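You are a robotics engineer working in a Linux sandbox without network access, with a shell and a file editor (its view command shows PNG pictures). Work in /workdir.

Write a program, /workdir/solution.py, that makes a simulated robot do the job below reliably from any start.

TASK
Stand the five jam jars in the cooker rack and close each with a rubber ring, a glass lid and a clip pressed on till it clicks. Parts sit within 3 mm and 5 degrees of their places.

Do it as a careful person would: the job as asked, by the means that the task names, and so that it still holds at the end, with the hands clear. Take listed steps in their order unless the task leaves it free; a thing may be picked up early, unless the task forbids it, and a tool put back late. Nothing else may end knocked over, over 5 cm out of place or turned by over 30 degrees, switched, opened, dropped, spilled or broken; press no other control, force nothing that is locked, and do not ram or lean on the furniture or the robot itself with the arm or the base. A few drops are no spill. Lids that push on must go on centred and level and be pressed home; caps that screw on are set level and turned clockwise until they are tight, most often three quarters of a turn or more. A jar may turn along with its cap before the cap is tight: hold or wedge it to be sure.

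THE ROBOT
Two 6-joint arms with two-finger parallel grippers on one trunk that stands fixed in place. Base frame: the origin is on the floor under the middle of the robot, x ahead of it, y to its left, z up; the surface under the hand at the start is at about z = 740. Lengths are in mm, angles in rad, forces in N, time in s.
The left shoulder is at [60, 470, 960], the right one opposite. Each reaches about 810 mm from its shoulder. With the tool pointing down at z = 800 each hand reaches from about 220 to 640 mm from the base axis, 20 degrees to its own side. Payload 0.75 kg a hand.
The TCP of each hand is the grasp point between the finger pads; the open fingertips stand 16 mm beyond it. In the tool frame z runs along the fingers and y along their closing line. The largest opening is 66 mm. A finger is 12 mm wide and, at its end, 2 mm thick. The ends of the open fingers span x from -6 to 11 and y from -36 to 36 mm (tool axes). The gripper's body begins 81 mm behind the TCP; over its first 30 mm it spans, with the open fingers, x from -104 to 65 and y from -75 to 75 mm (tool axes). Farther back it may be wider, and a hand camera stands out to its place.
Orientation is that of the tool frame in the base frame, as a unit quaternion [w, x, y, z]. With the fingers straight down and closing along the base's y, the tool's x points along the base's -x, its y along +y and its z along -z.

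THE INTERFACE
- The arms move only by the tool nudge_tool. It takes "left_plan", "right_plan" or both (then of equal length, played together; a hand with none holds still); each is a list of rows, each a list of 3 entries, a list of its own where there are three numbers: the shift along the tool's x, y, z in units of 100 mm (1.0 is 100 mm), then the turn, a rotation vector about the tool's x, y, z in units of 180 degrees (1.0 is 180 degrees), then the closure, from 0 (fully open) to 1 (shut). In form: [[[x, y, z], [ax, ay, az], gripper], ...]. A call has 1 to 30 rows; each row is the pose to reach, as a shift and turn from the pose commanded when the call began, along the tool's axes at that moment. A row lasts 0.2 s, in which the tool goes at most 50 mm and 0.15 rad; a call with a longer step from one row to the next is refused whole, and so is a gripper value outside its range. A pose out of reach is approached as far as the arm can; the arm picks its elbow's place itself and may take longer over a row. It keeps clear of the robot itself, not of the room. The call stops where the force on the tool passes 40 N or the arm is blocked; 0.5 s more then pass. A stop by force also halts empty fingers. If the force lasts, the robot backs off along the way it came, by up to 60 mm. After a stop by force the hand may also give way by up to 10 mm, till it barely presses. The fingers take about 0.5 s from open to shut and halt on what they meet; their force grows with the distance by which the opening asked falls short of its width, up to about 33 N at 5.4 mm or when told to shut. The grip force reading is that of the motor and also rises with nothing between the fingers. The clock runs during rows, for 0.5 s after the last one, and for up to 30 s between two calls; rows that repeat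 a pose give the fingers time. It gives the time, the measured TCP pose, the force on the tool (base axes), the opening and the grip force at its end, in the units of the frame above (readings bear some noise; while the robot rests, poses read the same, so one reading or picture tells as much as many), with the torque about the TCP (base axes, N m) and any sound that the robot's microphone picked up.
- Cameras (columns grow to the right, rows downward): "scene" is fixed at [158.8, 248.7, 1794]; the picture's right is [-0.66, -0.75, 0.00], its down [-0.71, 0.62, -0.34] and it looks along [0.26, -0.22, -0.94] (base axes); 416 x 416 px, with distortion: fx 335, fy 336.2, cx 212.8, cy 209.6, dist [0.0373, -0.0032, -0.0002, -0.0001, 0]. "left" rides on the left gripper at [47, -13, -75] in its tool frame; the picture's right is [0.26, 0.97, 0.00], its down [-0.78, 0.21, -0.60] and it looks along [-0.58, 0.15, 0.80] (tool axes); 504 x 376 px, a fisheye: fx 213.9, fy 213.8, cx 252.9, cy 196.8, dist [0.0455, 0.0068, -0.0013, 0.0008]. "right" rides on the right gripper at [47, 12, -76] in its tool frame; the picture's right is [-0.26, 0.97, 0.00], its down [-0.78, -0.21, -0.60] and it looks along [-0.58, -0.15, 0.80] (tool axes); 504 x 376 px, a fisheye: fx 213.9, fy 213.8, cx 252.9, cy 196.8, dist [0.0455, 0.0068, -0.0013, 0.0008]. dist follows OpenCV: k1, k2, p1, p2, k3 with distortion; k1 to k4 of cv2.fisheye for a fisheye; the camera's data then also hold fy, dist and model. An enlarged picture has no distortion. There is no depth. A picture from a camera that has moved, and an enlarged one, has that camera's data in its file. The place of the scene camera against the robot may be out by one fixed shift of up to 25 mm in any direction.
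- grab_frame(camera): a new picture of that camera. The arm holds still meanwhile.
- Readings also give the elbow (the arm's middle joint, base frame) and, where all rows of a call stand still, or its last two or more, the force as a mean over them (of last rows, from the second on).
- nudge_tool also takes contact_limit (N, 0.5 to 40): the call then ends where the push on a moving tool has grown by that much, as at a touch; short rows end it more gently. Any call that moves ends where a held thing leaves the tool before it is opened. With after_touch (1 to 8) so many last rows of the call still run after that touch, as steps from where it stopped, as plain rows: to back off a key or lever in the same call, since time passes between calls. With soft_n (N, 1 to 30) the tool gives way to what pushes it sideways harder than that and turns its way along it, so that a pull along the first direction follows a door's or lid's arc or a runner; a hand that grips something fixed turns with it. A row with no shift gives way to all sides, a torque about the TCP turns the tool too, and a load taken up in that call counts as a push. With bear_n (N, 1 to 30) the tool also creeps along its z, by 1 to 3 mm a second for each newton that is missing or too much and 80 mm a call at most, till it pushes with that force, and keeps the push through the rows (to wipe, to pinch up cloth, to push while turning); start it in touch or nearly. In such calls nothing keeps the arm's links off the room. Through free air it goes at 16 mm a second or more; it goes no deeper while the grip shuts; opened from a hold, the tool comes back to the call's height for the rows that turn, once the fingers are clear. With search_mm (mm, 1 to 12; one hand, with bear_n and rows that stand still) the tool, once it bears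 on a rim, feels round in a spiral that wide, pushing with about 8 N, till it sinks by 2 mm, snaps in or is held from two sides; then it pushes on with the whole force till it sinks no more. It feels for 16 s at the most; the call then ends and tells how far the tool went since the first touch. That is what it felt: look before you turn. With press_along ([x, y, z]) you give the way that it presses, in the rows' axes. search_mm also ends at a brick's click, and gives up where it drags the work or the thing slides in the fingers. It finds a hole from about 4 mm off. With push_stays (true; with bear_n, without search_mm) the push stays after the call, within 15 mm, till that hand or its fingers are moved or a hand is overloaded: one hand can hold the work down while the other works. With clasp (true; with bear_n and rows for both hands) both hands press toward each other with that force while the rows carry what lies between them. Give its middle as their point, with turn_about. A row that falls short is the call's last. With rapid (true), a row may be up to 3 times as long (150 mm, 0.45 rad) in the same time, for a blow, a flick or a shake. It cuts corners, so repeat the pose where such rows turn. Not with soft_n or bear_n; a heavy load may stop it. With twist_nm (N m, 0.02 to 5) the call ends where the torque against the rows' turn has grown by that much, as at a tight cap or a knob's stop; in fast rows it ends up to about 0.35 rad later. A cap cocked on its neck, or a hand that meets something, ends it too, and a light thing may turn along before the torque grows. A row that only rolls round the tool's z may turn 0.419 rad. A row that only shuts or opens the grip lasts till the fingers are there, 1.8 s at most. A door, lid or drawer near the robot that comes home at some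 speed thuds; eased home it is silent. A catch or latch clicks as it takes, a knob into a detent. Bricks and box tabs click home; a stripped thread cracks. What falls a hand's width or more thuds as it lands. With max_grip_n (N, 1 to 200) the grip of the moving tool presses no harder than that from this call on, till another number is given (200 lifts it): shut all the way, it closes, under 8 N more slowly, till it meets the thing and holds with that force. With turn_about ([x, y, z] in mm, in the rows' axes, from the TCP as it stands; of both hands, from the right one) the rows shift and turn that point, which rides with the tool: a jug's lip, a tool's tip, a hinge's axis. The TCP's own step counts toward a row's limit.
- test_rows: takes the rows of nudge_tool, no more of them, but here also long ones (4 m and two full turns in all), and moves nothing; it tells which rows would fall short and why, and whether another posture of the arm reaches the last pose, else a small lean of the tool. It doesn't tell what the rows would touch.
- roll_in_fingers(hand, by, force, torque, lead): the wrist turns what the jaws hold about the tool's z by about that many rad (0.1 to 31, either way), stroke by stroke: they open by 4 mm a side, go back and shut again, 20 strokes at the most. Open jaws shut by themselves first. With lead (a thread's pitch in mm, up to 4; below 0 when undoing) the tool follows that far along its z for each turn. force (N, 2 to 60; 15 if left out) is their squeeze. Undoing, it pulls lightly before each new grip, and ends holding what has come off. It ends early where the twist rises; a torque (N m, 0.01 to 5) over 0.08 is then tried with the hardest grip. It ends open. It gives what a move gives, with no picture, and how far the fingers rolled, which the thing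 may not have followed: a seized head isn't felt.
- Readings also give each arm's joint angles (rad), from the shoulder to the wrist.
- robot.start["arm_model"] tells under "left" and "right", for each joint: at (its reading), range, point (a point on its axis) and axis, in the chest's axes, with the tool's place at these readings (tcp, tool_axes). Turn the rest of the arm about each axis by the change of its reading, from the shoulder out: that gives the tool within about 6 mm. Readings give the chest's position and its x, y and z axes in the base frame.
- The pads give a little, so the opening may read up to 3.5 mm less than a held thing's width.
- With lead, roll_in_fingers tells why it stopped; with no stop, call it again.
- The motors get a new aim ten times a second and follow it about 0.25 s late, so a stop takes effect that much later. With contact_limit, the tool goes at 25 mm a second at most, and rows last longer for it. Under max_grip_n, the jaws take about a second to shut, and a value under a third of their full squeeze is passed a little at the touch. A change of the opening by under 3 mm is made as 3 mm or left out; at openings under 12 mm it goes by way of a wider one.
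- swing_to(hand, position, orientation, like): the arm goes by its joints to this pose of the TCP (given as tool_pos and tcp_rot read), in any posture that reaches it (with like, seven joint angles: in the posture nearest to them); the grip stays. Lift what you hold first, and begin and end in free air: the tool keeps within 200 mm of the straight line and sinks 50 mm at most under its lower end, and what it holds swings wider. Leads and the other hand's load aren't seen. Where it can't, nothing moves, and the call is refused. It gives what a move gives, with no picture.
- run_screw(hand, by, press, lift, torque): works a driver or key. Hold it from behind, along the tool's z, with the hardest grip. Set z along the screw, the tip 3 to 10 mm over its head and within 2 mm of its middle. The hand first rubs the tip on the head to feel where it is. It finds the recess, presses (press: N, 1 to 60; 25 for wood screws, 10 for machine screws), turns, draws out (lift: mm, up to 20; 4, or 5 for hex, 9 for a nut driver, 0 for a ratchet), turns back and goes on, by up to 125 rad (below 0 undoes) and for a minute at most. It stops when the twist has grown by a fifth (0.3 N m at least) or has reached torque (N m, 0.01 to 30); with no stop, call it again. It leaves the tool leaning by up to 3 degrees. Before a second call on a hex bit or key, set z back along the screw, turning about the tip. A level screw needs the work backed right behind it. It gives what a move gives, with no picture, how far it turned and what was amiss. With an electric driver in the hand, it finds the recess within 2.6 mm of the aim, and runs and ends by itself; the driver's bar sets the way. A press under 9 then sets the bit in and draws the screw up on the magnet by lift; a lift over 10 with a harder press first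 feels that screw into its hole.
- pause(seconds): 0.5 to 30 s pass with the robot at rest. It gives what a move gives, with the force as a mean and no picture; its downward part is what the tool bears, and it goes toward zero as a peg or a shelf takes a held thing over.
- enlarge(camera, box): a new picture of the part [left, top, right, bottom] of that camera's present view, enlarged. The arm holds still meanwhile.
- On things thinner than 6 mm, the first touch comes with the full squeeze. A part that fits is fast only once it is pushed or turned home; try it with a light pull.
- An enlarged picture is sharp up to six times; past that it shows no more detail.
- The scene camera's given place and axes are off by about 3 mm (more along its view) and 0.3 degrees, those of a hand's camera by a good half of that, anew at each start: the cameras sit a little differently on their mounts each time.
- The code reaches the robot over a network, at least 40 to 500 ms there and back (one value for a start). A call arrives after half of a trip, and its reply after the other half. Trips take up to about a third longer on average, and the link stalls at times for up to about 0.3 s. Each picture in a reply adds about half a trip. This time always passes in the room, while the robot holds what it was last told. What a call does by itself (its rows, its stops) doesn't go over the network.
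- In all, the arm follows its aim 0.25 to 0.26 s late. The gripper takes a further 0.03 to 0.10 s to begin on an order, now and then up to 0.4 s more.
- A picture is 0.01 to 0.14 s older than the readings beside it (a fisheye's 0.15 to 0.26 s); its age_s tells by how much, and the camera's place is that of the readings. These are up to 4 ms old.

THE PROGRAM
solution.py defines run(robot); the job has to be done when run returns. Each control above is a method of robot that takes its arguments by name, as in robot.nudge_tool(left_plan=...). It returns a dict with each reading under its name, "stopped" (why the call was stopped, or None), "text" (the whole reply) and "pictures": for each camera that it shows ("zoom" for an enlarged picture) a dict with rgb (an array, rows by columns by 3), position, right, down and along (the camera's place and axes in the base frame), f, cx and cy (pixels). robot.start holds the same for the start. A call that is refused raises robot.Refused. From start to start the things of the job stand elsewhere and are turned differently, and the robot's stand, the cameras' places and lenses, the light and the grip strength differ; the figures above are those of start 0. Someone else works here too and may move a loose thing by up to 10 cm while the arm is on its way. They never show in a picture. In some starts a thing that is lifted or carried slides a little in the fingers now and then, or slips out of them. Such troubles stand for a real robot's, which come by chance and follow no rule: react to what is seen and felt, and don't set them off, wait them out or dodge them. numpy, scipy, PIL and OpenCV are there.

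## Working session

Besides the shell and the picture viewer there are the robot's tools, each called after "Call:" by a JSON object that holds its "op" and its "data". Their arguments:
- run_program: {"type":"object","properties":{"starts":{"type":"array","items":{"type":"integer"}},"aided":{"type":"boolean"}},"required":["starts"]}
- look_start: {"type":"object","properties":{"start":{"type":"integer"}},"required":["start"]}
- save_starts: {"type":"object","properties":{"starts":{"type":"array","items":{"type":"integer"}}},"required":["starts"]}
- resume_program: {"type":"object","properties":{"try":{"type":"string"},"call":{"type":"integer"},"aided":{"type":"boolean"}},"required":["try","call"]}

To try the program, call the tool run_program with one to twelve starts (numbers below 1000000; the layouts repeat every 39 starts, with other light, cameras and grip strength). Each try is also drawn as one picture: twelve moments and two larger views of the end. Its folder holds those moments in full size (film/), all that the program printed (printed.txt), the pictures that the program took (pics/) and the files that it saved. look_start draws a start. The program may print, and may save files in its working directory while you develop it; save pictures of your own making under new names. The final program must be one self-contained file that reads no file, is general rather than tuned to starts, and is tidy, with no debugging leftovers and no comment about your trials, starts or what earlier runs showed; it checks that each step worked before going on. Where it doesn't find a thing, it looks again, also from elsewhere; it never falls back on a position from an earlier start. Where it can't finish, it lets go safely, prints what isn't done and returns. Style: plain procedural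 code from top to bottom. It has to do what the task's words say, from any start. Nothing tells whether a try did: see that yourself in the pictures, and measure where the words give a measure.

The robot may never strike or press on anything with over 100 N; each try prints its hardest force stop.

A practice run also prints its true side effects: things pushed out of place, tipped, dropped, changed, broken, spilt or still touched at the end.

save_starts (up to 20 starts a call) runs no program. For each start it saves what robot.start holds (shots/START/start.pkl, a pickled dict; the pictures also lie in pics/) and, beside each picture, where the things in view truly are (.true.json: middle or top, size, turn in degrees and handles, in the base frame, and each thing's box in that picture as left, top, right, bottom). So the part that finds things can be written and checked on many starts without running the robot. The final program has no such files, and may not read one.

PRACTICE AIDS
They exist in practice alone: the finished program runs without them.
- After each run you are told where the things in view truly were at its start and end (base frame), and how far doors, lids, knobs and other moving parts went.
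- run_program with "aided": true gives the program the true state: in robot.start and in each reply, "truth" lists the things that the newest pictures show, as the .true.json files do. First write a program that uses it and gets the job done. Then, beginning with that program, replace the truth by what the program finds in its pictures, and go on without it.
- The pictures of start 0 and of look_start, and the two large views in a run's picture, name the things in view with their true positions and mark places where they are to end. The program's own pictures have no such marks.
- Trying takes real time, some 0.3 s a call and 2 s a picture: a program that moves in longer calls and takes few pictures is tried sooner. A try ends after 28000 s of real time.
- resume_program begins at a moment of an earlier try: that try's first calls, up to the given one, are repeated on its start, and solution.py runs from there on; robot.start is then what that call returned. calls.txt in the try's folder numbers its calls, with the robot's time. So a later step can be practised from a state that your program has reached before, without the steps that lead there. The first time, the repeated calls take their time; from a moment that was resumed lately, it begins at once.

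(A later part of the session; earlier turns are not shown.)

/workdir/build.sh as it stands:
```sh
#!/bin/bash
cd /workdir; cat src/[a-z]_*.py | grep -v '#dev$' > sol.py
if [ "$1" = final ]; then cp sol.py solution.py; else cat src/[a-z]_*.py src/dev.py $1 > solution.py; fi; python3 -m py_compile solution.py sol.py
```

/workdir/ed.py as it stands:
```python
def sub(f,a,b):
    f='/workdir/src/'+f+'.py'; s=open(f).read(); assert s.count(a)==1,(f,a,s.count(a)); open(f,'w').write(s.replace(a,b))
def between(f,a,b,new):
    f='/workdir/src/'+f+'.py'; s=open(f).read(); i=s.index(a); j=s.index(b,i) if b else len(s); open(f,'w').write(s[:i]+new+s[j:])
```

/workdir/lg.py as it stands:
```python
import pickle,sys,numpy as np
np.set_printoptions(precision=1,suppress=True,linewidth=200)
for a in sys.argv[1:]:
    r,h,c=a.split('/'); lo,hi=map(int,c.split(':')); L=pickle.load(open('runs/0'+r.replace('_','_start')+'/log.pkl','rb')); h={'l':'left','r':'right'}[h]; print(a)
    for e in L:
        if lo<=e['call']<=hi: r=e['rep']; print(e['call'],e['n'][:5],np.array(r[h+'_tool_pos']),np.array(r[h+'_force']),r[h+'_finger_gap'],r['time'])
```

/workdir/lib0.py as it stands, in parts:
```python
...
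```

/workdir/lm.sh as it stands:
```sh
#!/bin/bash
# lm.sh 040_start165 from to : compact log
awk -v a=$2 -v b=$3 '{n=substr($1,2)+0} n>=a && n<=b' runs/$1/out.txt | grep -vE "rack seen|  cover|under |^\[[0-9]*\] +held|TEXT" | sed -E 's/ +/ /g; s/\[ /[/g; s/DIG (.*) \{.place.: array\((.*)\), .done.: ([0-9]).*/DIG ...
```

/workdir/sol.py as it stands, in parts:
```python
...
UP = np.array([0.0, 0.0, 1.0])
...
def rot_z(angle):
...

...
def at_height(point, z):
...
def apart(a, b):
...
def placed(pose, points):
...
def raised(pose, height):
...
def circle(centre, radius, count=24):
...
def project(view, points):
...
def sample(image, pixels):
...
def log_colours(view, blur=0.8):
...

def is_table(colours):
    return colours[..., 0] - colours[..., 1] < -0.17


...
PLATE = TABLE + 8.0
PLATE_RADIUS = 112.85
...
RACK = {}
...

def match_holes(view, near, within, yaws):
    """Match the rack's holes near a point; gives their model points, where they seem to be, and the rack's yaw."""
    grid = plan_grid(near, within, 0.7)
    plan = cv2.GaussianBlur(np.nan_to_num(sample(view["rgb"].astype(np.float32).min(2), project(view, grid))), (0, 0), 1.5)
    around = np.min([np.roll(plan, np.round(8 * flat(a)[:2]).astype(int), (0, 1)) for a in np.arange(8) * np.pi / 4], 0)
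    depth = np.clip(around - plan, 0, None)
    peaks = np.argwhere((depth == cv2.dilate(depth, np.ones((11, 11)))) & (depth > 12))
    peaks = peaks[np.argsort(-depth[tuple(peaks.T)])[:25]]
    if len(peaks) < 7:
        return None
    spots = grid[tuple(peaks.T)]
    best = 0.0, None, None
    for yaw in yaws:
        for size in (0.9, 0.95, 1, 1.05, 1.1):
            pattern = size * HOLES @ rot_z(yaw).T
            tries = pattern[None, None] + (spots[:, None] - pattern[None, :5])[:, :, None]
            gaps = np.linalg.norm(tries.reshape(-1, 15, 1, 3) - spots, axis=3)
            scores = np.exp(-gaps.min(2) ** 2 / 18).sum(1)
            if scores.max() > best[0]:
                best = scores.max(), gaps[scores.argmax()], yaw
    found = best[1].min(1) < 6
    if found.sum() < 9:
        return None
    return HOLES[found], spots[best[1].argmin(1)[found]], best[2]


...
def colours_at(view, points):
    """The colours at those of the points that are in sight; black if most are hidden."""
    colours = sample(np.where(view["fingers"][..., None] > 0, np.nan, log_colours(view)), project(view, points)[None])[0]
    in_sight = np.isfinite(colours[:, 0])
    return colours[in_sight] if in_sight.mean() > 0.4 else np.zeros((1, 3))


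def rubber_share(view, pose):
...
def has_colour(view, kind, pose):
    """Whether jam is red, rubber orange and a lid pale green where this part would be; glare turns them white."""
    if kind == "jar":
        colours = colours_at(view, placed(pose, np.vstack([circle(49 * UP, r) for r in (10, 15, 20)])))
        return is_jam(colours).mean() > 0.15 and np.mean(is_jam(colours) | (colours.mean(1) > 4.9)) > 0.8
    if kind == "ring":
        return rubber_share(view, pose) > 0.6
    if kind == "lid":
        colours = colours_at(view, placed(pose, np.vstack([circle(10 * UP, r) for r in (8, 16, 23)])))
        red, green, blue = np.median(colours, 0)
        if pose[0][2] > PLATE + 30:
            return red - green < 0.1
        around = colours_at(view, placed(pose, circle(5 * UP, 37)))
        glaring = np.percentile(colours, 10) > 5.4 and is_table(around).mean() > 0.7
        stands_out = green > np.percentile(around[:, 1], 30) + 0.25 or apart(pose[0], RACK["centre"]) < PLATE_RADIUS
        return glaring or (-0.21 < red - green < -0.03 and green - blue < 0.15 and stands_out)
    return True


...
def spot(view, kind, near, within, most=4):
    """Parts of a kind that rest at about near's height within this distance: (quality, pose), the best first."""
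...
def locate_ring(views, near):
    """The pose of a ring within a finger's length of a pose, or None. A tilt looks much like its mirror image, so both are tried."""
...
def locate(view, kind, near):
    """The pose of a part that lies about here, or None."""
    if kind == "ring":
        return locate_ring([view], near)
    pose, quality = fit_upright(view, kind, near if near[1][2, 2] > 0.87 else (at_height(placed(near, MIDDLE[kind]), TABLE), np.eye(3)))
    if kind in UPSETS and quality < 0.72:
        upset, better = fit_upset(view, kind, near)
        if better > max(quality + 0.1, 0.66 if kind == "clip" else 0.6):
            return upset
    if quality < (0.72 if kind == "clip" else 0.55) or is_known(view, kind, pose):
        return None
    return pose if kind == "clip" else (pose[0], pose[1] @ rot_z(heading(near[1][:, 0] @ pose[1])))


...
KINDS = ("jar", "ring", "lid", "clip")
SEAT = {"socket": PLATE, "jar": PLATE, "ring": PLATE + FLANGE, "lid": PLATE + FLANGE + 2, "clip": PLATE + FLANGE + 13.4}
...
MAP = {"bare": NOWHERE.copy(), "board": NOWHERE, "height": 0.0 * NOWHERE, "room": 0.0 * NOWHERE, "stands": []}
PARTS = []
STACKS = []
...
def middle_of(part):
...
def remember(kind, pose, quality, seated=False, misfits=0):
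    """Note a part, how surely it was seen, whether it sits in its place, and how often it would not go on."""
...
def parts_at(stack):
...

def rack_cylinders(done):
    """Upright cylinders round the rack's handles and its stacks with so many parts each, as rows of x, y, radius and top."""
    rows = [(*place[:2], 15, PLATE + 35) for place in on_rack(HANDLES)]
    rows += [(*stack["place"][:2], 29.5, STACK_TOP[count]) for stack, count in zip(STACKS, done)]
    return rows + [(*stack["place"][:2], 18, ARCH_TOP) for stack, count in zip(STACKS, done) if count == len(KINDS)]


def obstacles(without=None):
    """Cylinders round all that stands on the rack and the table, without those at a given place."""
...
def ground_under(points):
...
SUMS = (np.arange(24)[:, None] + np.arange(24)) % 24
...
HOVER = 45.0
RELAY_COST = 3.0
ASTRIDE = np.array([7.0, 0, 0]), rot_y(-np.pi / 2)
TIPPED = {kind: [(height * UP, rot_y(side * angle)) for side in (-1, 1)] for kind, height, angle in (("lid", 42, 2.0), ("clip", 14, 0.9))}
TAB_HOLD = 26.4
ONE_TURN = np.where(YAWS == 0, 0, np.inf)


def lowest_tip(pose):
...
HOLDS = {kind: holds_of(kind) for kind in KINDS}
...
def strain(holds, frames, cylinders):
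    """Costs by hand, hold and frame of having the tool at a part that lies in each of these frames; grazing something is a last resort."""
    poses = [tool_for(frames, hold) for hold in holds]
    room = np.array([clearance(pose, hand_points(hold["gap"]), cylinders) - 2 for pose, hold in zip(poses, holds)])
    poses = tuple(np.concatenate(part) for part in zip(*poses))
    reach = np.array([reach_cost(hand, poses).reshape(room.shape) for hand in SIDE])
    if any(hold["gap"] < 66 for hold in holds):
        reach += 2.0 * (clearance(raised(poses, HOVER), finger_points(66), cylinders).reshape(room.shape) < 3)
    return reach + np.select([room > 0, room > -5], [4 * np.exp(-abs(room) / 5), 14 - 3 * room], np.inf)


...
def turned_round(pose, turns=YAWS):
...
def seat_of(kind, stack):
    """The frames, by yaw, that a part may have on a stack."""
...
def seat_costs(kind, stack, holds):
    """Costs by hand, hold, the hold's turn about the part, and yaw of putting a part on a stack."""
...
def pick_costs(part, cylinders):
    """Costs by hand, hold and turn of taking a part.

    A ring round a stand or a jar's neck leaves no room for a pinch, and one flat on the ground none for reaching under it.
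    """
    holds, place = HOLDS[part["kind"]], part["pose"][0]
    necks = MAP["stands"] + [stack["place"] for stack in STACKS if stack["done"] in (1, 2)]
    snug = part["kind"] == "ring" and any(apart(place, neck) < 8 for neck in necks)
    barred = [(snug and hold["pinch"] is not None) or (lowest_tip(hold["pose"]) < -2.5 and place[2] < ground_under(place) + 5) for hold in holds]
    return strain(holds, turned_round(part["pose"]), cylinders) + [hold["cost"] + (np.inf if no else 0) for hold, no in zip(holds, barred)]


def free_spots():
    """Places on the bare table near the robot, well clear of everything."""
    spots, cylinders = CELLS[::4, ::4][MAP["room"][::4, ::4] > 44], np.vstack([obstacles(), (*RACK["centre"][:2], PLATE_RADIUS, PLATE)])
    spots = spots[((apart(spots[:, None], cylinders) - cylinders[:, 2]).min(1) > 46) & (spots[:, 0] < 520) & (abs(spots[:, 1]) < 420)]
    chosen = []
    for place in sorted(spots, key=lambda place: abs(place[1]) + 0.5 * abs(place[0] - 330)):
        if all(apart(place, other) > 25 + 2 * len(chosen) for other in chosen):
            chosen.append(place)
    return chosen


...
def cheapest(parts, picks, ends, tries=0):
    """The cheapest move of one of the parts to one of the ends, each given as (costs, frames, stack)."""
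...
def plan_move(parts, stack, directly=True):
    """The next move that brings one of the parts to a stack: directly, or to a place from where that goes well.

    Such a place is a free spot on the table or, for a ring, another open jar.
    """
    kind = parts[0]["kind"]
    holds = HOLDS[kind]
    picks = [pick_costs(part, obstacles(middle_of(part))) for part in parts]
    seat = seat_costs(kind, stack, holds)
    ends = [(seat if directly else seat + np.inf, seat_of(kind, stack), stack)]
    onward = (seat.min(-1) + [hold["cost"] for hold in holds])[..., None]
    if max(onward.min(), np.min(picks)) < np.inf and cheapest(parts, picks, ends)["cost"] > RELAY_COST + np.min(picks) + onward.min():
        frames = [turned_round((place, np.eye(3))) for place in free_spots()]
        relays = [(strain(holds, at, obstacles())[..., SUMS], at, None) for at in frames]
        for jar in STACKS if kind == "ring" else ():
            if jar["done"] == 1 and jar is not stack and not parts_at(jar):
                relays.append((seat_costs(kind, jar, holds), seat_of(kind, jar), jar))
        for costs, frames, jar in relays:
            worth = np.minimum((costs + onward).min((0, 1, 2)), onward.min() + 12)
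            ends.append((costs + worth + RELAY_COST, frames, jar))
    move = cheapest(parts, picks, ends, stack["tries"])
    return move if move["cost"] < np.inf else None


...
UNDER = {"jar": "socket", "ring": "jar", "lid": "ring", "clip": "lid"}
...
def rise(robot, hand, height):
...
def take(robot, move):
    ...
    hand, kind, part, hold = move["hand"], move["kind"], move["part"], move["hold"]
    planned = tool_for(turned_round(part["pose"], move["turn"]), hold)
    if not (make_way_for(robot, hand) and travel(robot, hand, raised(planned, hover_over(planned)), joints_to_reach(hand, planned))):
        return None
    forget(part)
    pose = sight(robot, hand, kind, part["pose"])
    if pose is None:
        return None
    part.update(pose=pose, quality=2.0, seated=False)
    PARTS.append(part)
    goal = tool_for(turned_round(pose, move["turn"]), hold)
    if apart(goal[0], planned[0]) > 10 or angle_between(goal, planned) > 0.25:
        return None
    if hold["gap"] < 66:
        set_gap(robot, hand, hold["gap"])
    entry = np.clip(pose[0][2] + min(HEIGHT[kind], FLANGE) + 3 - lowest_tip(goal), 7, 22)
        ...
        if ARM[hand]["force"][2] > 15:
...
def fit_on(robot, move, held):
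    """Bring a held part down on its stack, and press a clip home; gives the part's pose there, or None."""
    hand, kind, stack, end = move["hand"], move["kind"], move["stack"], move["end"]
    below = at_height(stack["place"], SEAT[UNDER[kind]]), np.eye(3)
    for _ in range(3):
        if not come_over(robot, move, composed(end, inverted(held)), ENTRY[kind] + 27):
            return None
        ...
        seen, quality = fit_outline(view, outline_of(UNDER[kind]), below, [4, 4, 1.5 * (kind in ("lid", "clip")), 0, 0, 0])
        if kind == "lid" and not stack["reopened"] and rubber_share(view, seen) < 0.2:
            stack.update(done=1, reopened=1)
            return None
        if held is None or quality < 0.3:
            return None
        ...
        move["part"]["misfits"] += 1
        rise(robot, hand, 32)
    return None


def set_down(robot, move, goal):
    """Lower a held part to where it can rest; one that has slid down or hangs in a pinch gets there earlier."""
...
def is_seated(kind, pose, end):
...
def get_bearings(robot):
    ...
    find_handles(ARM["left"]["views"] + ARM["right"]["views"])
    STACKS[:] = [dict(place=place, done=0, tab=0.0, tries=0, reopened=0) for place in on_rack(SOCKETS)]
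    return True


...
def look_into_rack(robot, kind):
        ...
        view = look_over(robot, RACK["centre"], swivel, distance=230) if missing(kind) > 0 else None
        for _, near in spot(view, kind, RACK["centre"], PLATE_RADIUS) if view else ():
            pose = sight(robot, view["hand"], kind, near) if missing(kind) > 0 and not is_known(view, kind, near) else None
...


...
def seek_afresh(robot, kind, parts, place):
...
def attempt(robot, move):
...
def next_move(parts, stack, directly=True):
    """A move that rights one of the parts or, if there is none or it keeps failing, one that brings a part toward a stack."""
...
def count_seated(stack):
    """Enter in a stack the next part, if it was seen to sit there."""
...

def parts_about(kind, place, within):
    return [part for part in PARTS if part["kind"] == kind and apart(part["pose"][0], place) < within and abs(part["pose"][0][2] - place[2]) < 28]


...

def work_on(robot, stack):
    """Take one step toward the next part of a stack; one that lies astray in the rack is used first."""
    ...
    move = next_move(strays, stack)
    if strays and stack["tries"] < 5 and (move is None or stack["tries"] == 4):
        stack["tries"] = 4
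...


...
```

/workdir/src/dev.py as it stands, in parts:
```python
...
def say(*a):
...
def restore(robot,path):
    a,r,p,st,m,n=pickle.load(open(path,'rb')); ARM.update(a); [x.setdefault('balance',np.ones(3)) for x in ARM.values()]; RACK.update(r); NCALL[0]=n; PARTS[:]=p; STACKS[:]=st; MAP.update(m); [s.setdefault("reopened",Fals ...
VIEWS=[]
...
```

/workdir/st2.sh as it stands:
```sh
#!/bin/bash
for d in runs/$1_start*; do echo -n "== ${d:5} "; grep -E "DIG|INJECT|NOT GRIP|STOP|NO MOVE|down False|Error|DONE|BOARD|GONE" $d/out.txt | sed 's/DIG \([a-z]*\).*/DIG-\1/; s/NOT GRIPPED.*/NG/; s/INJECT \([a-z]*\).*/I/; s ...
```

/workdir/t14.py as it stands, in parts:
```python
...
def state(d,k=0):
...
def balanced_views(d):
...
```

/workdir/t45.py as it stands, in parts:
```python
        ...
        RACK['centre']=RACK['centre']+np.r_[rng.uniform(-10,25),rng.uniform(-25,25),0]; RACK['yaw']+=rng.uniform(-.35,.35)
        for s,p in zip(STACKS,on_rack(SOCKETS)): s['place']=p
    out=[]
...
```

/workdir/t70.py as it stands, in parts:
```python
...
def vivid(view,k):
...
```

```bash
cd /workdir && cat > p5.py <<'EOF'
from ed import *
sub('a_core','def is_table(colours):','''def vivid(view):
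    """The picture with much stronger colours, in which glass stands out from the white plate."""
    smooth = cv2.GaussianBlur(np.float32(view["rgb"]), (0, 0), 1.0)
    return dict(view, rgb=np.uint8(np.clip(view["rgb"] + 4 * (smooth - smooth.mean(2, keepdims=True)), 0, 255)), plain=view["rgb"])


def is_table(colours):''')
sub('c_parts','''    colours = sample(np.where(view["fingers"][..., None] > 0, np.nan, log_colours(view)), project(view, points)[None])[0]
''','''    image = log_colours({"rgb": view.get("plain", view["rgb"])})
    colours = sample(np.where(view["fingers"][..., None] > 0, np.nan, image), project(view, points)[None])[0]
''')
sub('c_parts','''        return locate_ring([view], near)
''','''        return locate_ring([view], near)
    if kind == "lid" and is_sunk(near[0]):
        view = vivid(view)
''')
sub('c_parts','''or apart(pose[0], RACK["centre"]) < PLATE_RADIUS
        return glaring''','''or is_sunk(pose[0])
        return glaring''')
sub('b_rack','def match_holes','''def is_sunk(point):
    """Whether a point lies low in the rack, between the jars."""
    return apart(point, RACK["centre"]) < PLATE_RADIUS + 10 and point[2] < PLATE + 50


def match_holes''')
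sub('e_plan','RELAY_COST = 3.0\n','RELAY_COST = 3.0\nGRAZING = 30.0\n')
sub('e_plan','14 - 3 * room','GRAZING - 3 * room')
between('e_plan','    holds, place = HOLDS[part["kind"]]','def free_spots','''    holds, (place, axes) = HOLDS[part["kind"]], part["pose"]
    necks = MAP["stands"] + [stack["place"] for stack in STACKS if stack["done"] in (1, 2)]
    snug, height = part["kind"] == "ring" and any(apart(place, neck) < 8 for neck in necks), place[2] - ground_under(place)
    barred = [(snug and hold["pinch"] is not None) or (height < 5 and lowest_tip(hold["pose"]) < -2.5) for hold in holds]
    frames = turned_round(raised((place, axes), np.clip(-height, 0, 5)))
    return strain(holds, frames, cylinders) + [hold["cost"] + (np.inf if no else 0) for hold, no in zip(holds, barred)]


''')
between('e_plan','        frames = [turned_round((place, np.eye(3))) for place in free_spots()]','    move = cheapest(parts, picks, ends, stack["tries"])','''        relays = []
        for place in free_spots():
            lying, dropped = (turned_round((place + height * UP, np.eye(3))) for height in (0, RING_DROP))
            there = strain(holds, lying, obstacles())[..., SUMS]
            relays.append((strain(holds, dropped, obstacles())[..., SUMS], there, dropped, None) if kind == "ring" else (there, there, lying, None))
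        for jar in STACKS if kind == "ring" else ():
            if jar["done"] == 1 and jar is not stack and not parts_at(jar):
                there = seat_costs(kind, jar, holds)
                relays.append((there, there, seat_of(kind, jar), jar))
        for putting, taking, frames, jar in relays:
            worth = np.minimum((taking + onward).min((0, 1, 2)), onward.min() + 12)
            ends.append((putting + worth + RELAY_COST, frames, jar))
''')
sub('e_plan','TAB_HOLD = 26.4\n','TAB_HOLD = 26.4\nRING_DROP = 6.0\n')
# re-check of the part under
sub('d_world','def rack_cylinders','''def reopen(stack):
    """Count the top part of a stack as loose again."""
    kind = KINDS[stack["done"] - 1]
    stack.update(done=stack["done"] - 1, tries=0, reopened=stack["reopened"] + [kind])
    remember(kind, (at_height(stack["place"], SEAT[kind]), rot_z(stack["tab"])), 2.0)


def rack_cylinders''')
sub('f_job','reopened=0)','reopened=[])')
between('f_job','        if kind == "lid" and not stack["reopened"]','        if held is None or quality','''        if unproven and (rubber_share(view, seen) < 0.2 if kind == "lid" else kind == "clip" and not has_colour(view, "lid", seen)):
            say("GONE")  #dev
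            break
''')
sub('f_job','''    for _ in range(3):
        if not come_over''','''    unproven = kind != "jar" and UNDER[kind] not in stack["reopened"]
    for _ in range(3):
        if not come_over''')
sub('f_job','''        rise(robot, hand, 32)
    return None
''','''        rise(robot, hand, 32)
    if unproven:
        reopen(stack)
    return None
''')
sub('f_job','''gives the part's pose there, or None."""
    hand, kind, stack, end''','''gives the part's pose there, or None.

    Where it will not go on, or the part that it needs does not show under it, that part is in doubt.
    """
    hand, kind, stack, end''')
sub('f_job','''    part.update(pose=pose, quality=2.0, seated=False)
''','''    part.update(pose=pose, quality=2.0, seated=move["stack"] is not None and kind != "clip" and is_seated(kind, pose, move["end"]))
''')
sub('f_job','''    if apart(goal[0], planned[0]) > 10 or''','''    if part["seated"] or apart(goal[0], planned[0]) > 10 or''')
sub('f_job','''in spot(view, kind, RACK["centre"], PLATE_RADIUS) if view else ():''','''in spot(vivid(view), kind, RACK["centre"], PLATE_RADIUS) if view else ():''')
between('f_job','def parts_about','def work_on','''def loose(kind, stack=None):
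    """The parts of a kind that are on a stack or, with no stack given, low in the rack."""
    if stack:
        return [part for part in PARTS if part["kind"] == kind and np.linalg.norm(part["pose"][0] - at_height(stack["place"], SEAT[kind])) < 20]
    return [part for part in PARTS if part["kind"] == kind and is_sunk(part["pose"][0])]


def move_out(robot, kind, stack, source=None):
    """Lay aside the loose parts of a kind, if the hand can reach them without grazing anything; False if one stays."""
    for _ in range(3):
        move = next_move(loose(kind, source), stack, directly=False)
        if move is not None and move["cost"] < GRAZING:
            attempt(robot, move)
    return not loose(kind, source)


def hindrance(stack, part):
    """How much stands between the hand and a part once this stack is gone, and how far off the stack is."""
    others = np.array([row for row in obstacles(middle_of(part)) if apart(row, stack["place"]) > 10])
    return min(pick_costs(part, others).min(), GRAZING) + apart(stack["place"], middle_of(part)) / 20


def dig_out(robot, kind):
    """Get a part out from between the stacks by taking them down, one after another, till it can be reached."""
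    while sunk := loose(kind):
        standing = [stack for stack in STACKS if 0 < stack["done"] < len(KINDS) and len(stack["reopened"]) < 5]
        if not standing:
            return
        stack = min(standing, key=lambda stack: hindrance(stack, sunk[0]))
        say("DIG", kind, sunk[0]["pose"][0], stack)  #dev
        count_seated(stack)
        for top in KINDS[stack["done"] - 1::-1]:
            reopen(stack)
            if not move_out(robot, top, stack, stack):
                return
        if sunk[0]["pose"][1][2, 2] < 0.9:
            seek_afresh(robot, kind, sunk, RACK["centre"])
        move_out(robot, kind, stack)


''')
sub('f_job','''    if strays and stack["tries"] < 5 and (move is None or stack["tries"] == 4):''','''    if loose(kind) and stack["tries"] < 5 and (move is None or move["cost"] > GRAZING or stack["tries"] == 4):''')
EOF
python3 p5.py && sed -i 's/s.setdefault("reopened",False)/s.update(reopened=s.get("reopened") if isinstance(s.get("reopened"),list) else [])/' t14.py src/dev.py && ./build.sh exp/rackdrop.py && cat > t72.py <<'EOF'
# colour of the lid under a clip, over all logged views
import glob,pickle
from t14 import *
R=[]
for d in sorted(glob.glob('runs/029_*')+glob.glob('runs/03[789]_*')):
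    state(d,-1)
    for v in balanced_views(d):
        for what,kind,pose,q,exp in v.get('notes',[]):
            if what=='under' and kind=='lid':
                c=colours_at(v,placed(pose,np.vstack([circle(10*UP,r) for r in (8,16,23)]))); r,g,b=np.median(c,0); R.append((round(float(r-g),2),len(c),d[5:],v['call']))
R.sort(); print(len(R),R[:3],R[-8:])
EOF
OMP_NUM_THREADS=1 timeout 550 python3 t72.py
```

```text
163 [(-0.15, 72, '037_start127', 1185), (-0.15, 72, '037_start173', 1017), (-0.13, 72, '029_start44', 786)] [(-0.07, 72, '038_start197', 681), (-0.07, 72, '039_start129', 1388), (-0.06, 72, '029_start43', 908), (-0.06, 72, '029_start58', 598), (-0.06, 72, '038_start121', 911), (-0.06, 72, '038_start135', 718), (-0.06, 72, '039_start123', 902), (-0.04, 72, '037_start119', 862)]
```

```bash
cd /workdir && python3 - <<'EOF'
from ed import *
sub('f_job','''part["kind"] == kind and is_sunk(part["pose"][0])]''','''part["kind"] == kind and is_sunk(part["pose"][0]) and not part["seated"]]''')
EOF
./build.sh exp/rackdrop.py && sed -i 's/for s,p in zip/for s,p in zip/' t45.py && OMP_NUM_THREADS=1 timeout 400 python3 t45.py 0 039_start126 029_start44 040_start164
```

```text
039_start126 [459. 128.] [4, 4, 4, 1, 4] c~10 j0 j0 j0 j0 j0 r4 r0 r4 r1 r3 r1 NOMOVE l0 l1 l1 l1 c1 c3 c~4 c1 c~5 c1 15
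029_start44 [482. -52.] [4, 4, 4, 4, 4] j~3 j0 j~3 j0 j1 j1 j2 r1 r1 r0 r1 r1 l1 l1 l0 l0 l0 c4 c~4 c1 c~5 c1 c1 c4 13
040_start164 [559. -20.] [4, 4, 4, 4, 4] j0 j5 j1 j1 j3 r4 r4 r1 r1 r0 l1 l1 l1 l0 l0 c~6 c3 c~5 c1 c~5 c1 c~5 c1 c~8 c1 22
```

Call:
{"op": "run_program", "data": {"starts": [166,167,168,169,170,171], "aided": true}}

```text
start 166: the program ran to its end; ended at 1539 s after 1082 calls; force stops 0; side effects: none; picture: runs/041_start166/film.png
truly, at the start (base frame, mm): cooker rack middle [498.0, 17.0, 761.0], turned -87.0 degrees; jam jar middle [669.0, 394.0, 773.0], turned 12.0 degrees; rubber ring middle [599.0, -178.0, 761.0], turned -66.0 degrees; glass lid middle [418.0, -164.0, 745.0], turned -80.0 degrees; jam jar middle [518.0, 404.0, 773.0], turned 88.0 degrees; rubber ring middle [605.0, -260.0, 761.0], turned -121.0 degrees; glass lid middle [427.0, -282.0, 745.0], turned -114.0 degrees; jam jar middle [489.0, 290.0, 773.0], turned 101.0 degrees; rubber ring middle [611.0, -349.0, 761.0], turned -81.0 degrees; glass lid middle [323.0, -379.0, 745.0], turned 159.0 degrees; jam jar middle [532.0, 484.0, 773.0], turned -82.0 degrees; rubber ring middle [524.0, -228.0, 761.0], turned -46.0 degrees; glass lid middle [310.0, -84.0, 745.0], turned -17.0 degrees; jam jar middle [309.0, 337.0, 773.0], turned 170.0 degrees; rubber ring middle [529.0, -310.0, 761.0], turned -101.0 degrees; glass lid middle [325.0, -231.0, 745.0], turned -115.0 degrees
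truly, at the end (base frame, mm): cooker rack middle [499.0, 16.0, 761.0], turned -87.0 degrees; jam jar middle [575.0, 19.0, 781.0], turned -48.0 degrees; rubber ring middle [571.0, 18.0, 809.0], turned -61.0 degrees; glass lid middle [437.0, 56.0, 816.0], turned 41.0 degrees; jam jar middle [436.0, 56.0, 781.0], turned 109.0 degrees; glass lid middle [528.0, -56.0, 816.0], turned 6.0 degrees; jam jar middle [527.0, -56.0, 781.0], turned -34.0 degrees; rubber ring middle [433.0, 56.0, 809.0], turned -102.0 degrees; glass lid middle [441.0, -31.0, 816.0], turned 68.0 degrees; jam jar middle [518.0, 90.0, 781.0], turned -157.0 degrees; rubber ring middle [438.0, -33.0, 809.0], turned 115.0 degrees; glass lid middle [517.0, 90.0, 816.0], turned 13.0 degrees; jam jar middle [442.0, -31.0, 781.0], turned -59.0 degrees; rubber ring middle [530.0, -52.0, 809.0], turned 146.0 degrees; glass lid middle [576.0, 20.0, 816.0], turned -11.0 degrees; jar clip middle [402.0, 349.0, 747.0], turned 50.0 degrees
Not done: the place near x 566, y 20 lacks its clip.
Not done: the place near x 506, y 89 lacks its clip.
Not done: the place near x 428, y 55 lacks its clip.
Not done: the place near x 433, y -32 lacks its clip.
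Not done: the place near x 519, y -56 lacks its clip.

start 167: the program ran to its end; ended at 2248 s after 1490 calls; force stops 0; side effects: none; picture: runs/041_start167/film.png
truly, at the start (base frame, mm): cooker rack middle [540.0, -2.0, 761.0], turned -88.0 degrees; jam jar middle [583.0, 411.0, 773.0], turned 17.0 degrees; rubber ring middle [615.0, -186.0, 761.0], turned -69.0 degrees; glass lid middle [353.0, -9.0, 745.0], turned 65.0 degrees; jam jar middle [582.0, 309.0, 773.0], turned -19.0 degrees; rubber ring middle [617.0, -268.0, 761.0], turned -124.0 degrees; glass lid middle [433.0, -176.0, 745.0], turned -94.0 degrees; jam jar middle [622.0, 192.0, 773.0], turned 131.0 degrees; rubber ring middle [617.0, -357.0, 761.0], turned -84.0 degrees; glass lid middle [338.0, -227.0, 745.0], turned -62.0 degrees; jam jar middle [482.0, 429.0, 773.0], turned -25.0 degrees; rubber ring middle [537.0, -231.0, 761.0], turned -49.0 degrees; glass lid middle [374.0, -361.0, 745.0], turned -59.0 degrees; jam jar middle [417.0, 264.0, 773.0], turned 117.0 degrees; rubber ring middle [538.0, -314.0, 761.0], turned -104.0 degrees; glass lid middle [288.0, -104.0, 745.0], turned 77.0 degrees
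truly, at the end (base frame, mm): cooker rack middle [540.0, -1.0, 761.0], turned -88.0 degrees; jam jar middle [568.0, -71.0, 781.0], turned -43.0 degrees; rubber ring middle [485.0, -50.0, 809.0], turned 41.0 degrees; glass lid middle [482.0, -47.0, 816.0], turned -64.0 degrees; jam jar middle [564.0, 70.0, 781.0], turned -70.0 degrees; rubber ring middle [614.0, 2.0, 809.0], turned -64.0 degrees; glass lid middle [478.0, 42.0, 816.0], turned -154.0 degrees; jam jar middle [483.0, -47.0, 781.0], turned 86.0 degrees; rubber ring middle [475.0, 39.0, 809.0], turned -58.0 degrees; glass lid middle [618.0, 4.0, 816.0], turned 43.0 degrees; jam jar middle [478.0, 41.0, 781.0], turned -92.0 degrees; rubber ring middle [573.0, -71.0, 809.0], turned 102.0 degrees; glass lid middle [569.0, -72.0, 816.0], turned -133.0 degrees; jam jar middle [617.0, 3.0, 781.0], turned -21.0 degrees; rubber ring middle [568.0, 71.0, 809.0], turned -92.0 degrees; glass lid middle [564.0, 69.0, 816.0], turned 152.0 degrees
Not done: the place near x 609, y 10 lacks its clip.
Not done: the place near x 552, y 73 lacks its clip.
Not done: the place near x 468, y 41 lacks its clip.
Not done: the place near x 475, y -47 lacks its clip.
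Not done: the place near x 563, y -68 lacks its clip.

start 168: the program ran to its end; ended at 3787 s after 2402 calls; force stops 0; side effects: none; picture: runs/041_start168/film.png
truly, at the start (base frame, mm): cooker rack middle [541.0, 15.0, 761.0], turned -91.0 degrees; jam jar middle [764.0, 299.0, 773.0], turned -91.0 degrees; rubber ring middle [648.0, -197.0, 761.0], turned -66.0 degrees; glass lid middle [370.0, -82.0, 745.0], turned -116.0 degrees; jam jar middle [674.0, 291.0, 773.0], turned 18.0 degrees; rubber ring middle [654.0, -279.0, 761.0], turned -121.0 degrees; glass lid middle [475.0, -245.0, 745.0], turned -95.0 degrees; jam jar middle [366.0, 97.0, 773.0], turned 150.0 degrees; rubber ring middle [659.0, -367.0, 761.0], turned -81.0 degrees; glass lid middle [467.0, -331.0, 745.0], turned 4.0 degrees; jam jar middle [565.0, 344.0, 773.0], turned -41.0 degrees; rubber ring middle [573.0, -246.0, 761.0], turned -46.0 degrees; glass lid middle [385.0, -197.0, 745.0], turned -4.0 degrees; jam jar middle [425.0, 390.0, 773.0], turned -155.0 degrees; rubber ring middle [577.0, -328.0, 761.0], turned -101.0 degrees; glass lid middle [368.0, -306.0, 745.0], turned -23.0 degrees
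truly, at the end (base frame, mm): cooker rack middle [545.0, 16.0, 761.0], turned -90.0 degrees; jam jar middle [485.0, 59.0, 781.0], turned -87.0 degrees; rubber ring middle [593.0, -51.0, 787.0], turned -97.0 degrees; glass lid middle [350.0, -30.0, 745.0], turned -134.0 degrees; jam jar middle [570.0, 90.0, 781.0], turned -96.0 degrees; rubber ring middle [617.0, 14.0, 809.0], turned -56.0 degrees; glass lid middle [556.0, 12.0, 753.0], turned -72.0 degrees; jam jar middle [485.0, -26.0, 781.0], turned -157.0 degrees; rubber ring middle [570.0, -56.0, 812.0], turned 106.0 degrees; glass lid middle [385.0, 55.0, 745.0], turned 126.0 degrees; jam jar middle [566.0, -57.0, 781.0], turned -124.0 degrees; rubber ring middle [484.0, 62.0, 809.0], turned -162.0 degrees; glass lid middle [428.0, -384.0, 745.0], turned -16.0 degrees; jam jar middle [620.0, 17.0, 781.0], turned -79.0 degrees; rubber ring middle [569.0, 94.0, 809.0], turned -147.0 degrees; glass lid middle [490.0, 359.0, 745.0], turned -83.0 degrees
EXC

start 169: the program ran to its end; ended at 4088 s after 2287 calls; force stops 1, the hardest at 40 N; side effects: none; picture: runs/041_start169/film.png
truly, at the start (base frame, mm): cooker rack middle [482.0, -7.0, 761.0], turned -96.0 degrees; jam jar middle [705.0, 312.0, 773.0], turned 156.0 degrees; rubber ring middle [599.0, -239.0, 761.0], turned -67.0 degrees; glass lid middle [304.0, -138.0, 745.0], turned 165.0 degrees; jam jar middle [285.0, 318.0, 773.0], turned 20.0 degrees; rubber ring middle [603.0, -321.0, 761.0], turned -122.0 degrees; glass lid middle [411.0, -245.0, 745.0], turned -52.0 degrees; jam jar middle [613.0, 405.0, 773.0], turned -18.0 degrees; rubber ring middle [606.0, -410.0, 761.0], turned -82.0 degrees; glass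 lid middle [407.0, -384.0, 745.0], turned 54.0 degrees; jam jar middle [376.0, 310.0, 773.0], turned 19.0 degrees; rubber ring middle [522.0, -287.0, 761.0], turned -47.0 degrees; glass lid middle [308.0, 69.0, 745.0], turned 90.0 degrees; jam jar middle [529.0, 194.0, 773.0], turned -83.0 degrees; rubber ring middle [526.0, -369.0, 761.0], turned -102.0 degrees; glass lid middle [308.0, -268.0, 745.0], turned 86.0 degrees
truly, at the end (base frame, mm): cooker rack middle [482.0, -7.0, 761.0], turned -95.0 degrees; jam jar middle [559.0, -12.0, 781.0], turned 105.0 degrees; rubber ring middle [602.0, -216.0, 760.0], turned -67.0 degrees; glass lid middle [417.0, -49.0, 816.0], turned 60.0 degrees; jam jar middle [426.0, 41.0, 781.0], turned 99.0 degrees; rubber ring middle [511.0, 59.0, 809.0], turned -169.0 degrees; glass lid middle [425.0, 41.0, 816.0], turned 53.0 degrees; jam jar middle [417.0, -49.0, 781.0], turned -63.0 degrees; rubber ring middle [421.0, 44.0, 809.0], turned -121.0 degrees; glass lid middle [501.0, -80.0, 816.0], turned 159.0 degrees; jam jar middle [501.0, -79.0, 781.0], turned 94.0 degrees; rubber ring middle [500.0, -83.0, 809.0], turned 163.0 degrees; glass lid middle [510.0, 63.0, 816.0], turned 165.0 degrees; jam jar middle [510.0, 64.0, 781.0], turned -25.0 degrees; rubber ring middle [412.0, -51.0, 809.0], turned 120.0 degrees; glass lid middle [308.0, -268.0, 745.0], turned 86.0 degrees
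Not done: the place near x 562, y -14 lacks its ring, lid, clip.
Not done: the place near x 510, y 61 lacks its clip.
Not done: the place near x 426, y 35 lacks its clip.
Not done: the place near x 420, y -54 lacks its clip.
Not done: the place near x 506, y -83 lacks its clip.

start 170: the program ran to its end; ended at 1625 s after 1055 calls; force stops 0; side effects: none; picture: runs/041_start170/film.png
truly, at the start (base frame, mm): cooker rack middle [470.0, -30.0, 761.0], turned -90.0 degrees; jam jar middle [694.0, 210.0, 773.0], turned 96.0 degrees; rubber ring middle [593.0, -240.0, 761.0], turned -64.0 degrees; glass lid middle [316.0, -361.0, 745.0], turned -162.0 degrees; jam jar middle [591.0, 414.0, 773.0], turned 96.0 degrees; rubber ring middle [602.0, -321.0, 761.0], turned -119.0 degrees; glass lid middle [429.0, -259.0, 745.0], turned -91.0 degrees; jam jar middle [395.0, 334.0, 773.0], turned 144.0 degrees; rubber ring middle [611.0, -410.0, 761.0], turned -79.0 degrees; glass lid middle [427.0, -386.0, 745.0], turned -86.0 degrees; jam jar middle [566.0, 244.0, 773.0], turned 176.0 degrees; rubber ring middle [519.0, -292.0, 761.0], turned -44.0 degrees; glass lid middle [316.0, -453.0, 745.0], turned 78.0 degrees; jam jar middle [408.0, 236.0, 773.0], turned 43.0 degrees; rubber ring middle [527.0, -374.0, 761.0], turned -99.0 degrees; glass lid middle [319.0, -222.0, 745.0], turned 147.0 degrees
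truly, at the end (base frame, mm): cooker rack middle [470.0, -30.0, 761.0], turned -90.0 degrees; jam jar middle [407.0, 15.0, 781.0], turned 81.0 degrees; glass lid middle [496.0, -101.0, 816.0], turned 23.0 degrees; jam jar middle [548.0, -30.0, 781.0], turned 110.0 degrees; glass lid middle [494.0, 43.0, 816.0], turned 180.0 degrees; jam jar middle [494.0, 43.0, 781.0], turned 153.0 degrees; rubber ring middle [498.0, -105.0, 809.0], turned 27.0 degrees; glass lid middle [408.0, 13.0, 816.0], turned 49.0 degrees; jam jar middle [495.0, -101.0, 781.0], turned 141.0 degrees; rubber ring middle [404.0, 13.0, 809.0], turned -79.0 degrees; glass lid middle [410.0, -74.0, 816.0], turned 3.0 degrees; jam jar middle [409.0, -74.0, 781.0], turned 35.0 degrees; rubber ring middle [407.0, -76.0, 809.0], turned -64.0 degrees; glass lid middle [549.0, -29.0, 816.0], turned 43.0 degrees; jar clip middle [502.0, 449.0, 747.0], turned 133.0 degrees; jar clip middle [260.0, 113.0, 747.0], turned -131.0 degrees
Not done: the place near x 554, y -28 lacks its clip.
Not done: the place near x 495, y 40 lacks its clip.
Not done: the place near x 411, y 5 lacks its clip.
Not done: the place near x 419, y -82 lacks its clip.
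Not done: the place near x 506, y -103 lacks its clip.

start 171: the program ran to its end; ended at 1500 s after 1075 calls; force stops 0; side effects: none; picture: runs/041_start171/film.png
truly, at the start (base frame, mm): cooker rack middle [470.0, -30.0, 761.0], turned -90.0 degrees; jam jar middle [586.0, 171.0, 773.0], turned 154.0 degrees; rubber ring middle [583.0, -250.0, 761.0], turned -73.0 degrees; glass lid middle [372.0, -223.0, 745.0], turned -156.0 degrees; jam jar middle [385.0, 440.0, 773.0], turned -127.0 degrees; rubber ring middle [579.0, -332.0, 761.0], turned -128.0 degrees; glass lid middle [728.0, -349.0, 745.0], turned -31.0 degrees; jam jar middle [298.0, -15.0, 773.0], turned 51.0 degrees; rubber ring middle [574.0, -420.0, 761.0], turned -88.0 degrees; glass lid middle [301.0, -107.0, 745.0], turned 167.0 degrees; jam jar middle [374.0, 304.0, 773.0], turned 37.0 degrees; rubber ring middle [502.0, -290.0, 761.0], turned -53.0 degrees; glass lid middle [369.0, -451.0, 745.0], turned 112.0 degrees; jam jar middle [639.0, 300.0, 773.0], turned -110.0 degrees; rubber ring middle [497.0, -372.0, 761.0], turned -108.0 degrees; glass lid middle [391.0, -325.0, 745.0], turned 144.0 degrees
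truly, at the end (base frame, mm): cooker rack middle [470.0, -30.0, 761.0], turned -90.0 degrees; jam jar middle [410.0, 15.0, 781.0], turned -157.0 degrees; rubber ring middle [493.0, 40.0, 809.0], turned -22.0 degrees; glass lid middle [547.0, -31.0, 816.0], turned 174.0 degrees; jam jar middle [410.0, -74.0, 781.0], turned -98.0 degrees; rubber ring middle [406.0, -75.0, 809.0], turned -83.0 degrees; glass lid middle [410.0, -75.0, 816.0], turned 89.0 degrees; jam jar middle [495.0, -101.0, 781.0], turned -24.0 degrees; rubber ring middle [494.0, -105.0, 809.0], turned -10.0 degrees; glass lid middle [495.0, 43.0, 816.0], turned -148.0 degrees; jam jar middle [494.0, 43.0, 781.0], turned 97.0 degrees; rubber ring middle [407.0, 17.0, 809.0], turned -127.0 degrees; glass lid middle [495.0, -101.0, 816.0], turned 37.0 degrees; jam jar middle [547.0, -32.0, 781.0], turned -95.0 degrees; rubber ring middle [545.0, -35.0, 809.0], turned -22.0 degrees; glass lid middle [410.0, 15.0, 816.0], turned 69.0 degrees
Not done: the place near x 558, y -33 lacks its clip.
Not done: the place near x 516, y 47 lacks its clip.
Not done: the place near x 428, y 32 lacks its clip.
Not done: the place near x 416, y -57 lacks its clip.
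Not done: the place near x 495, y -95 lacks its clip.
```

```bash
cd /workdir; ./st2.sh 041; ./lm.sh 041_start169 250 1000 | grep -v "sight lid 0.0" | grep -vE "grip (jar|lid|ring 1).* miss|down True|sight jar|sight ring 1.0|MOVE jar" | cut -c1-100 | head -60
```

```text
== 041_start166 320:I 438:I 460:DIG-ring 702:I 720:DIG-lid 768:DIG-lid 1082:DONE [3, 3, 3, 3, 3] 

== 041_start167 345:NG 372:DIG-ring 435:SLIP 497:I 616:I 745:DF 774:I 794:DIG-lid 849:DIG-lid 913:NG 1038:NG 1070:NG 1088:DIG-ring 1387:DF 1397:DF 1407:DF 1489:DONE [3, 3, 3, 3, 3] 

== 041_start168 408:I 429:DIG-ring 604:NG 668:I 867:I 890:DIG-lid 928:DIG-lid 940:DIG-lid 952:DIG-lid 964:DIG-lid 1040:DIG-lid 1118:DIG-lid 1172:DIG-lid 1380:SLIP 1380:DF 1413:NG 1431:DIG-ring 1538:SLIP 1538:DF 1558:DIG-ring 1599:DIG-ring 1624:DIG-ring 1680:DIG-ring 1703:DF 1713:DF 1724:DF 1764:DF 1774:DF 1784:DF 1826:DF 1836:DF 1846:DF 1892:DF 1903:DF 1913:DF 1956:DF 1966:DF 1979:DF 2023:DF 2037:DF 2199:DIG-ring 2214:SLIP 2307:DIG-ring     if NCALL[0]>CAP[0]: raise RuntimeError('cap') RuntimeError: cap 2401:DONE [2, 2, 2, 1, 1] 

== 041_start169 314:FORCE 314:NG 330:BOARD MOVED 466:I 485:DIG-ring 485:DIG-ring 522:DIG-ring 575:NG 602:NG 622:DIG-ring 703:SLIP 1059:DF 1065:DF 1384:DF 1395:DF 1473:DF 1479:DF 1523:DF 1529:DF 1536:DF 1582:DF 1631:DF 1641:DF 1681:DF 1692:DF 1736:DF 1747:DF 1813:NG 1829:DIG-ring 2051:GONE 2242:NM-jar 2253:NM-ring 2273:NM-ring 2287:DONE [1, 3, 3, 3, 3] 

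== 041_start170 236:DF 378:I 493:I 631:I 647:DIG-lid 698:DIG-lid 933:DF 943:DF 953:DF 1054:DONE [3, 3, 3, 3, 3] 

== 041_start171 320:I 344:DIG-ring 529:I 705:I 721:DIG-lid 777:DIG-lid 1075:DONE [3, 3, 3, 3, 3] 

[274] MOVE ring right 32 32 2.37 [616.3 -323.5 760. ] -> [514.7 57.9 808. ] seat
[303] MOVE ring right 20 32 1.58 [609.8 -238.1 760. ] -> [560.9 -16.6 808. ] seat
[314] STOP stopped in row 1 (right hand): the force on the tool passed its limit at 40 N (the readin
[314] NOT GRIPPED [2.6 -0.9 0.3] F [-1. -0.9 3.2]
[321] stray 0.95 [614.4 -214.1 760.1]
[327] sight ring 0.97 [0.9 0.4 -4.5] deg [0. 0. 0.]
[330] BOARD MOVED
[397] missing [0, 0, 0, 0] {'centre': array([485., -11., 748.]), 'yaw': np.float64(-1.64060949687466
[397] MOVE ring right 20 32 1.58 [548.6 -358.7 760. ] -> [560.9 -16.6 808. ] seat
[422] MOVE ring right 20 32 0.66 [628.6 -398.6 760. ] -> [427. 36.4 808. ] seat
[449] MOVE ring right 8 32 0.68 [545.9 -272.7 760. ] -> [504.4 -84.3 808. ] seat
[454] sight ring 0.94 [-1.3 -1.4 -0.4] deg [0. 0. 0.]
[466] INJECT [524.2 -64.3 748. ]
[468] PUT FAILED 0.0
[473] stray 0.18 [579.5 -234.9 827.8]
[476] stray 0.61 [555.1 -39.7 751.1]
[482] sight ring 0.9 [-9.5 -7.8 22.2] deg [74.2 -3.2 1.5]
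[485] DIG ring [545.6 -47.4 773.3] stack [562.6, -16.2, 748. ] done 2
[485] DIG ring [545.6 -47.4 773.3] stack [562.6, -16.2, 748. ] done 1
[489] upset jar 0.59 [44.8 50.7 24.3] deg [48.9 -59.5 15.3]
[510] upset jar 0.65 [0.6 39.9 9.9] deg [52.8 53.5 -77.7]
[513] stray 0.71 [549.8 -45.1 763. ]
[519] sight ring 0.9 [-4.7 -2.4 11.1] deg [75. -2.6 0.1]
[522] DIG ring [545.1 -47.4 774. ] stack [504.4, -84.3, 748. ] done 1
[553] stray 0.86 [545.3 -48.2 773.8]
[559] sight ring 0.91 [-0.2 0.9 -0.2] deg [73.4 -3.2 0. ]
[562] MOVE ring right 43 17 10.09 [545.1 -47.3 773.6] -> [390. -320. 746.] relay
[566] sight ring 0.96 [0.1 -0.7 1. ] deg [73.5 -3.3 0.3]
[575] grip ring 0.0 miss [1.4 0.4 0.8] F [-2.4 -1.6 1.6] 12.22
[575] NOT GRIPPED [1.4 0.4 0.8] F [-2.4 -1.6 1.6]
[582] stray 0.91 [543.3 -47.8 778. ]
[588] sight ring 0.91 [2.1 2.2 -6.1] deg [61.2 -33.6 0.2]
[591] MOVE ring right 43 17 12.92 [545.4 -45.6 772. ] -> [390. -320. 746.] relay
[595] sight ring 0.97 [-0. 0.2 1.8] deg [61. -34. 1.7]
[602] grip ring 0.0 miss [-0.6 -0.6 -0.9] F [-3.9 -3.3 2. ] 13.21
[602] NOT GRIPPED [-0.6 -0.6 -0.9] F [-3.9 -3.3 2. ]
[609] stray 0.96 [476.2 8.5 748.9]
[617] sight ring 0.98 [-0.7 1. -1. ] deg [0. 0. 0.]
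[622] DIG ring [475.5 9.5 747.9] stack [427. , 37.8, 748. ] done 2
[622] MOVE ring left 20 32 3.74 [427. 37.8 808. ] -> [422. -53.2 808. ] seat
[676] MOVE ring left 20 17 9.9 [475.5 9.5 747.9] -> [390. 260. 746.] relay
[687] MOVE ring left 20 17 9.64 [475.7 9.1 748.2] -> [390. 260. 746.] relay
[702] grip ring 4.4 miss [0.9 -2.2 3.3] F [-1.8 1.1 6.7] 13.11
[703] STOP stopped in row 4 (left hand): the held thing left the tool; the commanded pose is now the
[703] PUT FAILED 0.0
[710] stray 0.9 [472.7 4.7 745.5]
[721] MOVE ring left 8 17 12.44 [473.3 4.7 746.6] -> [390. 260. 746.] relay
[733] grip ring 4.8 miss [0.4 -0.9 3.1] F [-4.2 4.6 4.7] 13.06
[751] upset jar 0.33 [-2.6 -0.3 -0.2] deg [-0.1 -0.9 -2.2]
[760] upset jar 0.0 [5.2 1.8 1.6] deg [-0.5 10.1 0.3]
[760] upset jar 0.0 [-5.4 0.5 -3.5] deg [4.9 -10.5 -0. ]
[777] upset jar 0.67 [-0.3 42.9 6. ] deg [52. 52.9 -76.9]
[783] upset jar 0.37 [1.5 0.6 -1.9] deg [6.1 -2.4 -6.3]
[792] upset jar 0.0 [5.5 2.3 2.2] deg [-0.2 10. 0.2]
[792] upset jar 0.0 [-5.6 0.2 -3.9] deg [4.8 -10.4 -0. ]
[809] upset jar 0.61 [5.9 -86.3 42.6] deg [-66.8 62. 75.8]
```

```bash
cd /workdir && ./lm.sh 041_start169 303 314; ./lm.sh 041_start169 2240 2290 | grep -v "sight lid 0.0" | cut -c1-130 | tail -12; OMP_NUM_THREADS=1 timeout 100 python3 lg.py 41_169/r/307:315 2>&1 | cut -c1-170; OMP_NUM_THREADS=1 timeout 100 python3 - <<'EOF'
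from t14 import *
np.set_printoptions(precision=1,suppress=True,linewidth=200)
state('runs/041_start169',-1)
print([(p['kind'],p['pose'][0],round(p['quality'],2)) for p in PARTS if p['kind']!='clip']); print(np.array(MAP['stands']))
for p in PARTS:
    if p['kind']=='ring': print(ground_under(p['pose'][0]),pick_costs(p,obstacles(middle_of(p))).min())
EOF
```

```text
[303] sight ring 1.02 [0.5 -0.5 0.7] deg [0. 0. 0.]
[303] MOVE ring right 20 32 1.58 [609.8 -238.1 760. ] -> [560.9 -16.6 808. ] seat
[308] sight ring 1.04 [1.4 0.3 -0.6] deg [0. 0. 0.]
[314] STOP stopped in row 1 (right hand): the force on the tool passed its limit at 40 N (the readings are from after the sto
[314] grip ring 16.1 miss [2.6 -0.9 0.3] F [-1. -0.9 3.2] 13.74
[314] NOT GRIPPED [2.6 -0.9 0.3] F [-1. -0.9 3.2]
[2253] sight jar 0.94 [-0.7 2. 0.3] deg [0. 0. 0.]
[2253] NO MOVE ring [array([614. , -214.7, 759.5])]
[2256] stray 0.95 [613.2 -215.3 761. ]
[2262] sight ring 0.97 [1.3 0.4 -6.4] deg [0. 0. 0.]
[2265] MOVE ring right 0 32 12.77 [614.5 -214.9 754.6] -> [450. -360. 746.] relay
[2269] sight ring 0.96 [-0.8 -0.2 3.8] deg [-17.2 -15.4 -0.2]
[2273] NO MOVE ring [array([613.6, -215.1, 758.5])]
[2276] stray 0.95 [613.7 -215.3 758.5]
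[2282] sight ring 0.97 [-0.2 0.2 -0.2] deg [0. 0. 0.]
[2287] kept end
[2287] real 3952.54 cpu 619.71
[2287] DONE [1, 3, 3, 3, 3]
41_169/r/307:315
307 nudge [ 570.8 -252.3  815.5] [ 0.2 -0.1  2.4] 66.0 508.4
309 nudge [ 570.1 -252.9  814.1] [-1.3 -0.1  1. ] 32.0 511.2
310 nudge [ 572.  -253.4  800.8] [-3.3 -2.1  1. ] 32.0 512.9
311 nudge [ 573.1 -252.6  792.8] [0.6 0.4 1.6] 32.0 514.8
312 nudge [ 572.7 -252.5  783. ] [-0.5  0.   1.7] 32.0 516.7
313 nudge [ 574.5 -253.3  770.1] [-0.2 -0.1  2. ] 32.0 518.8
314 nudge [ 575.7 -253.7  770.8] [ 0.4 -0.7  0.5] 16.1 520.0
315 nudge [ 575.4 -253.2  770.8] [0.7 0.4 0.3] 32.0 521.5
[('lid', array([ 317. , -276.6,  740. ]), 0.86), ('ring', array([ 613.5, -215.1,  758.4]), 1.5)]
[[ 617.4 -214.9  760. ]
 [ 545.9 -272.7  760. ]
 [ 548.6 -358.7  760. ]
 [ 628.6 -398.6  760. ]]
750.0 0.3541432694386884
```

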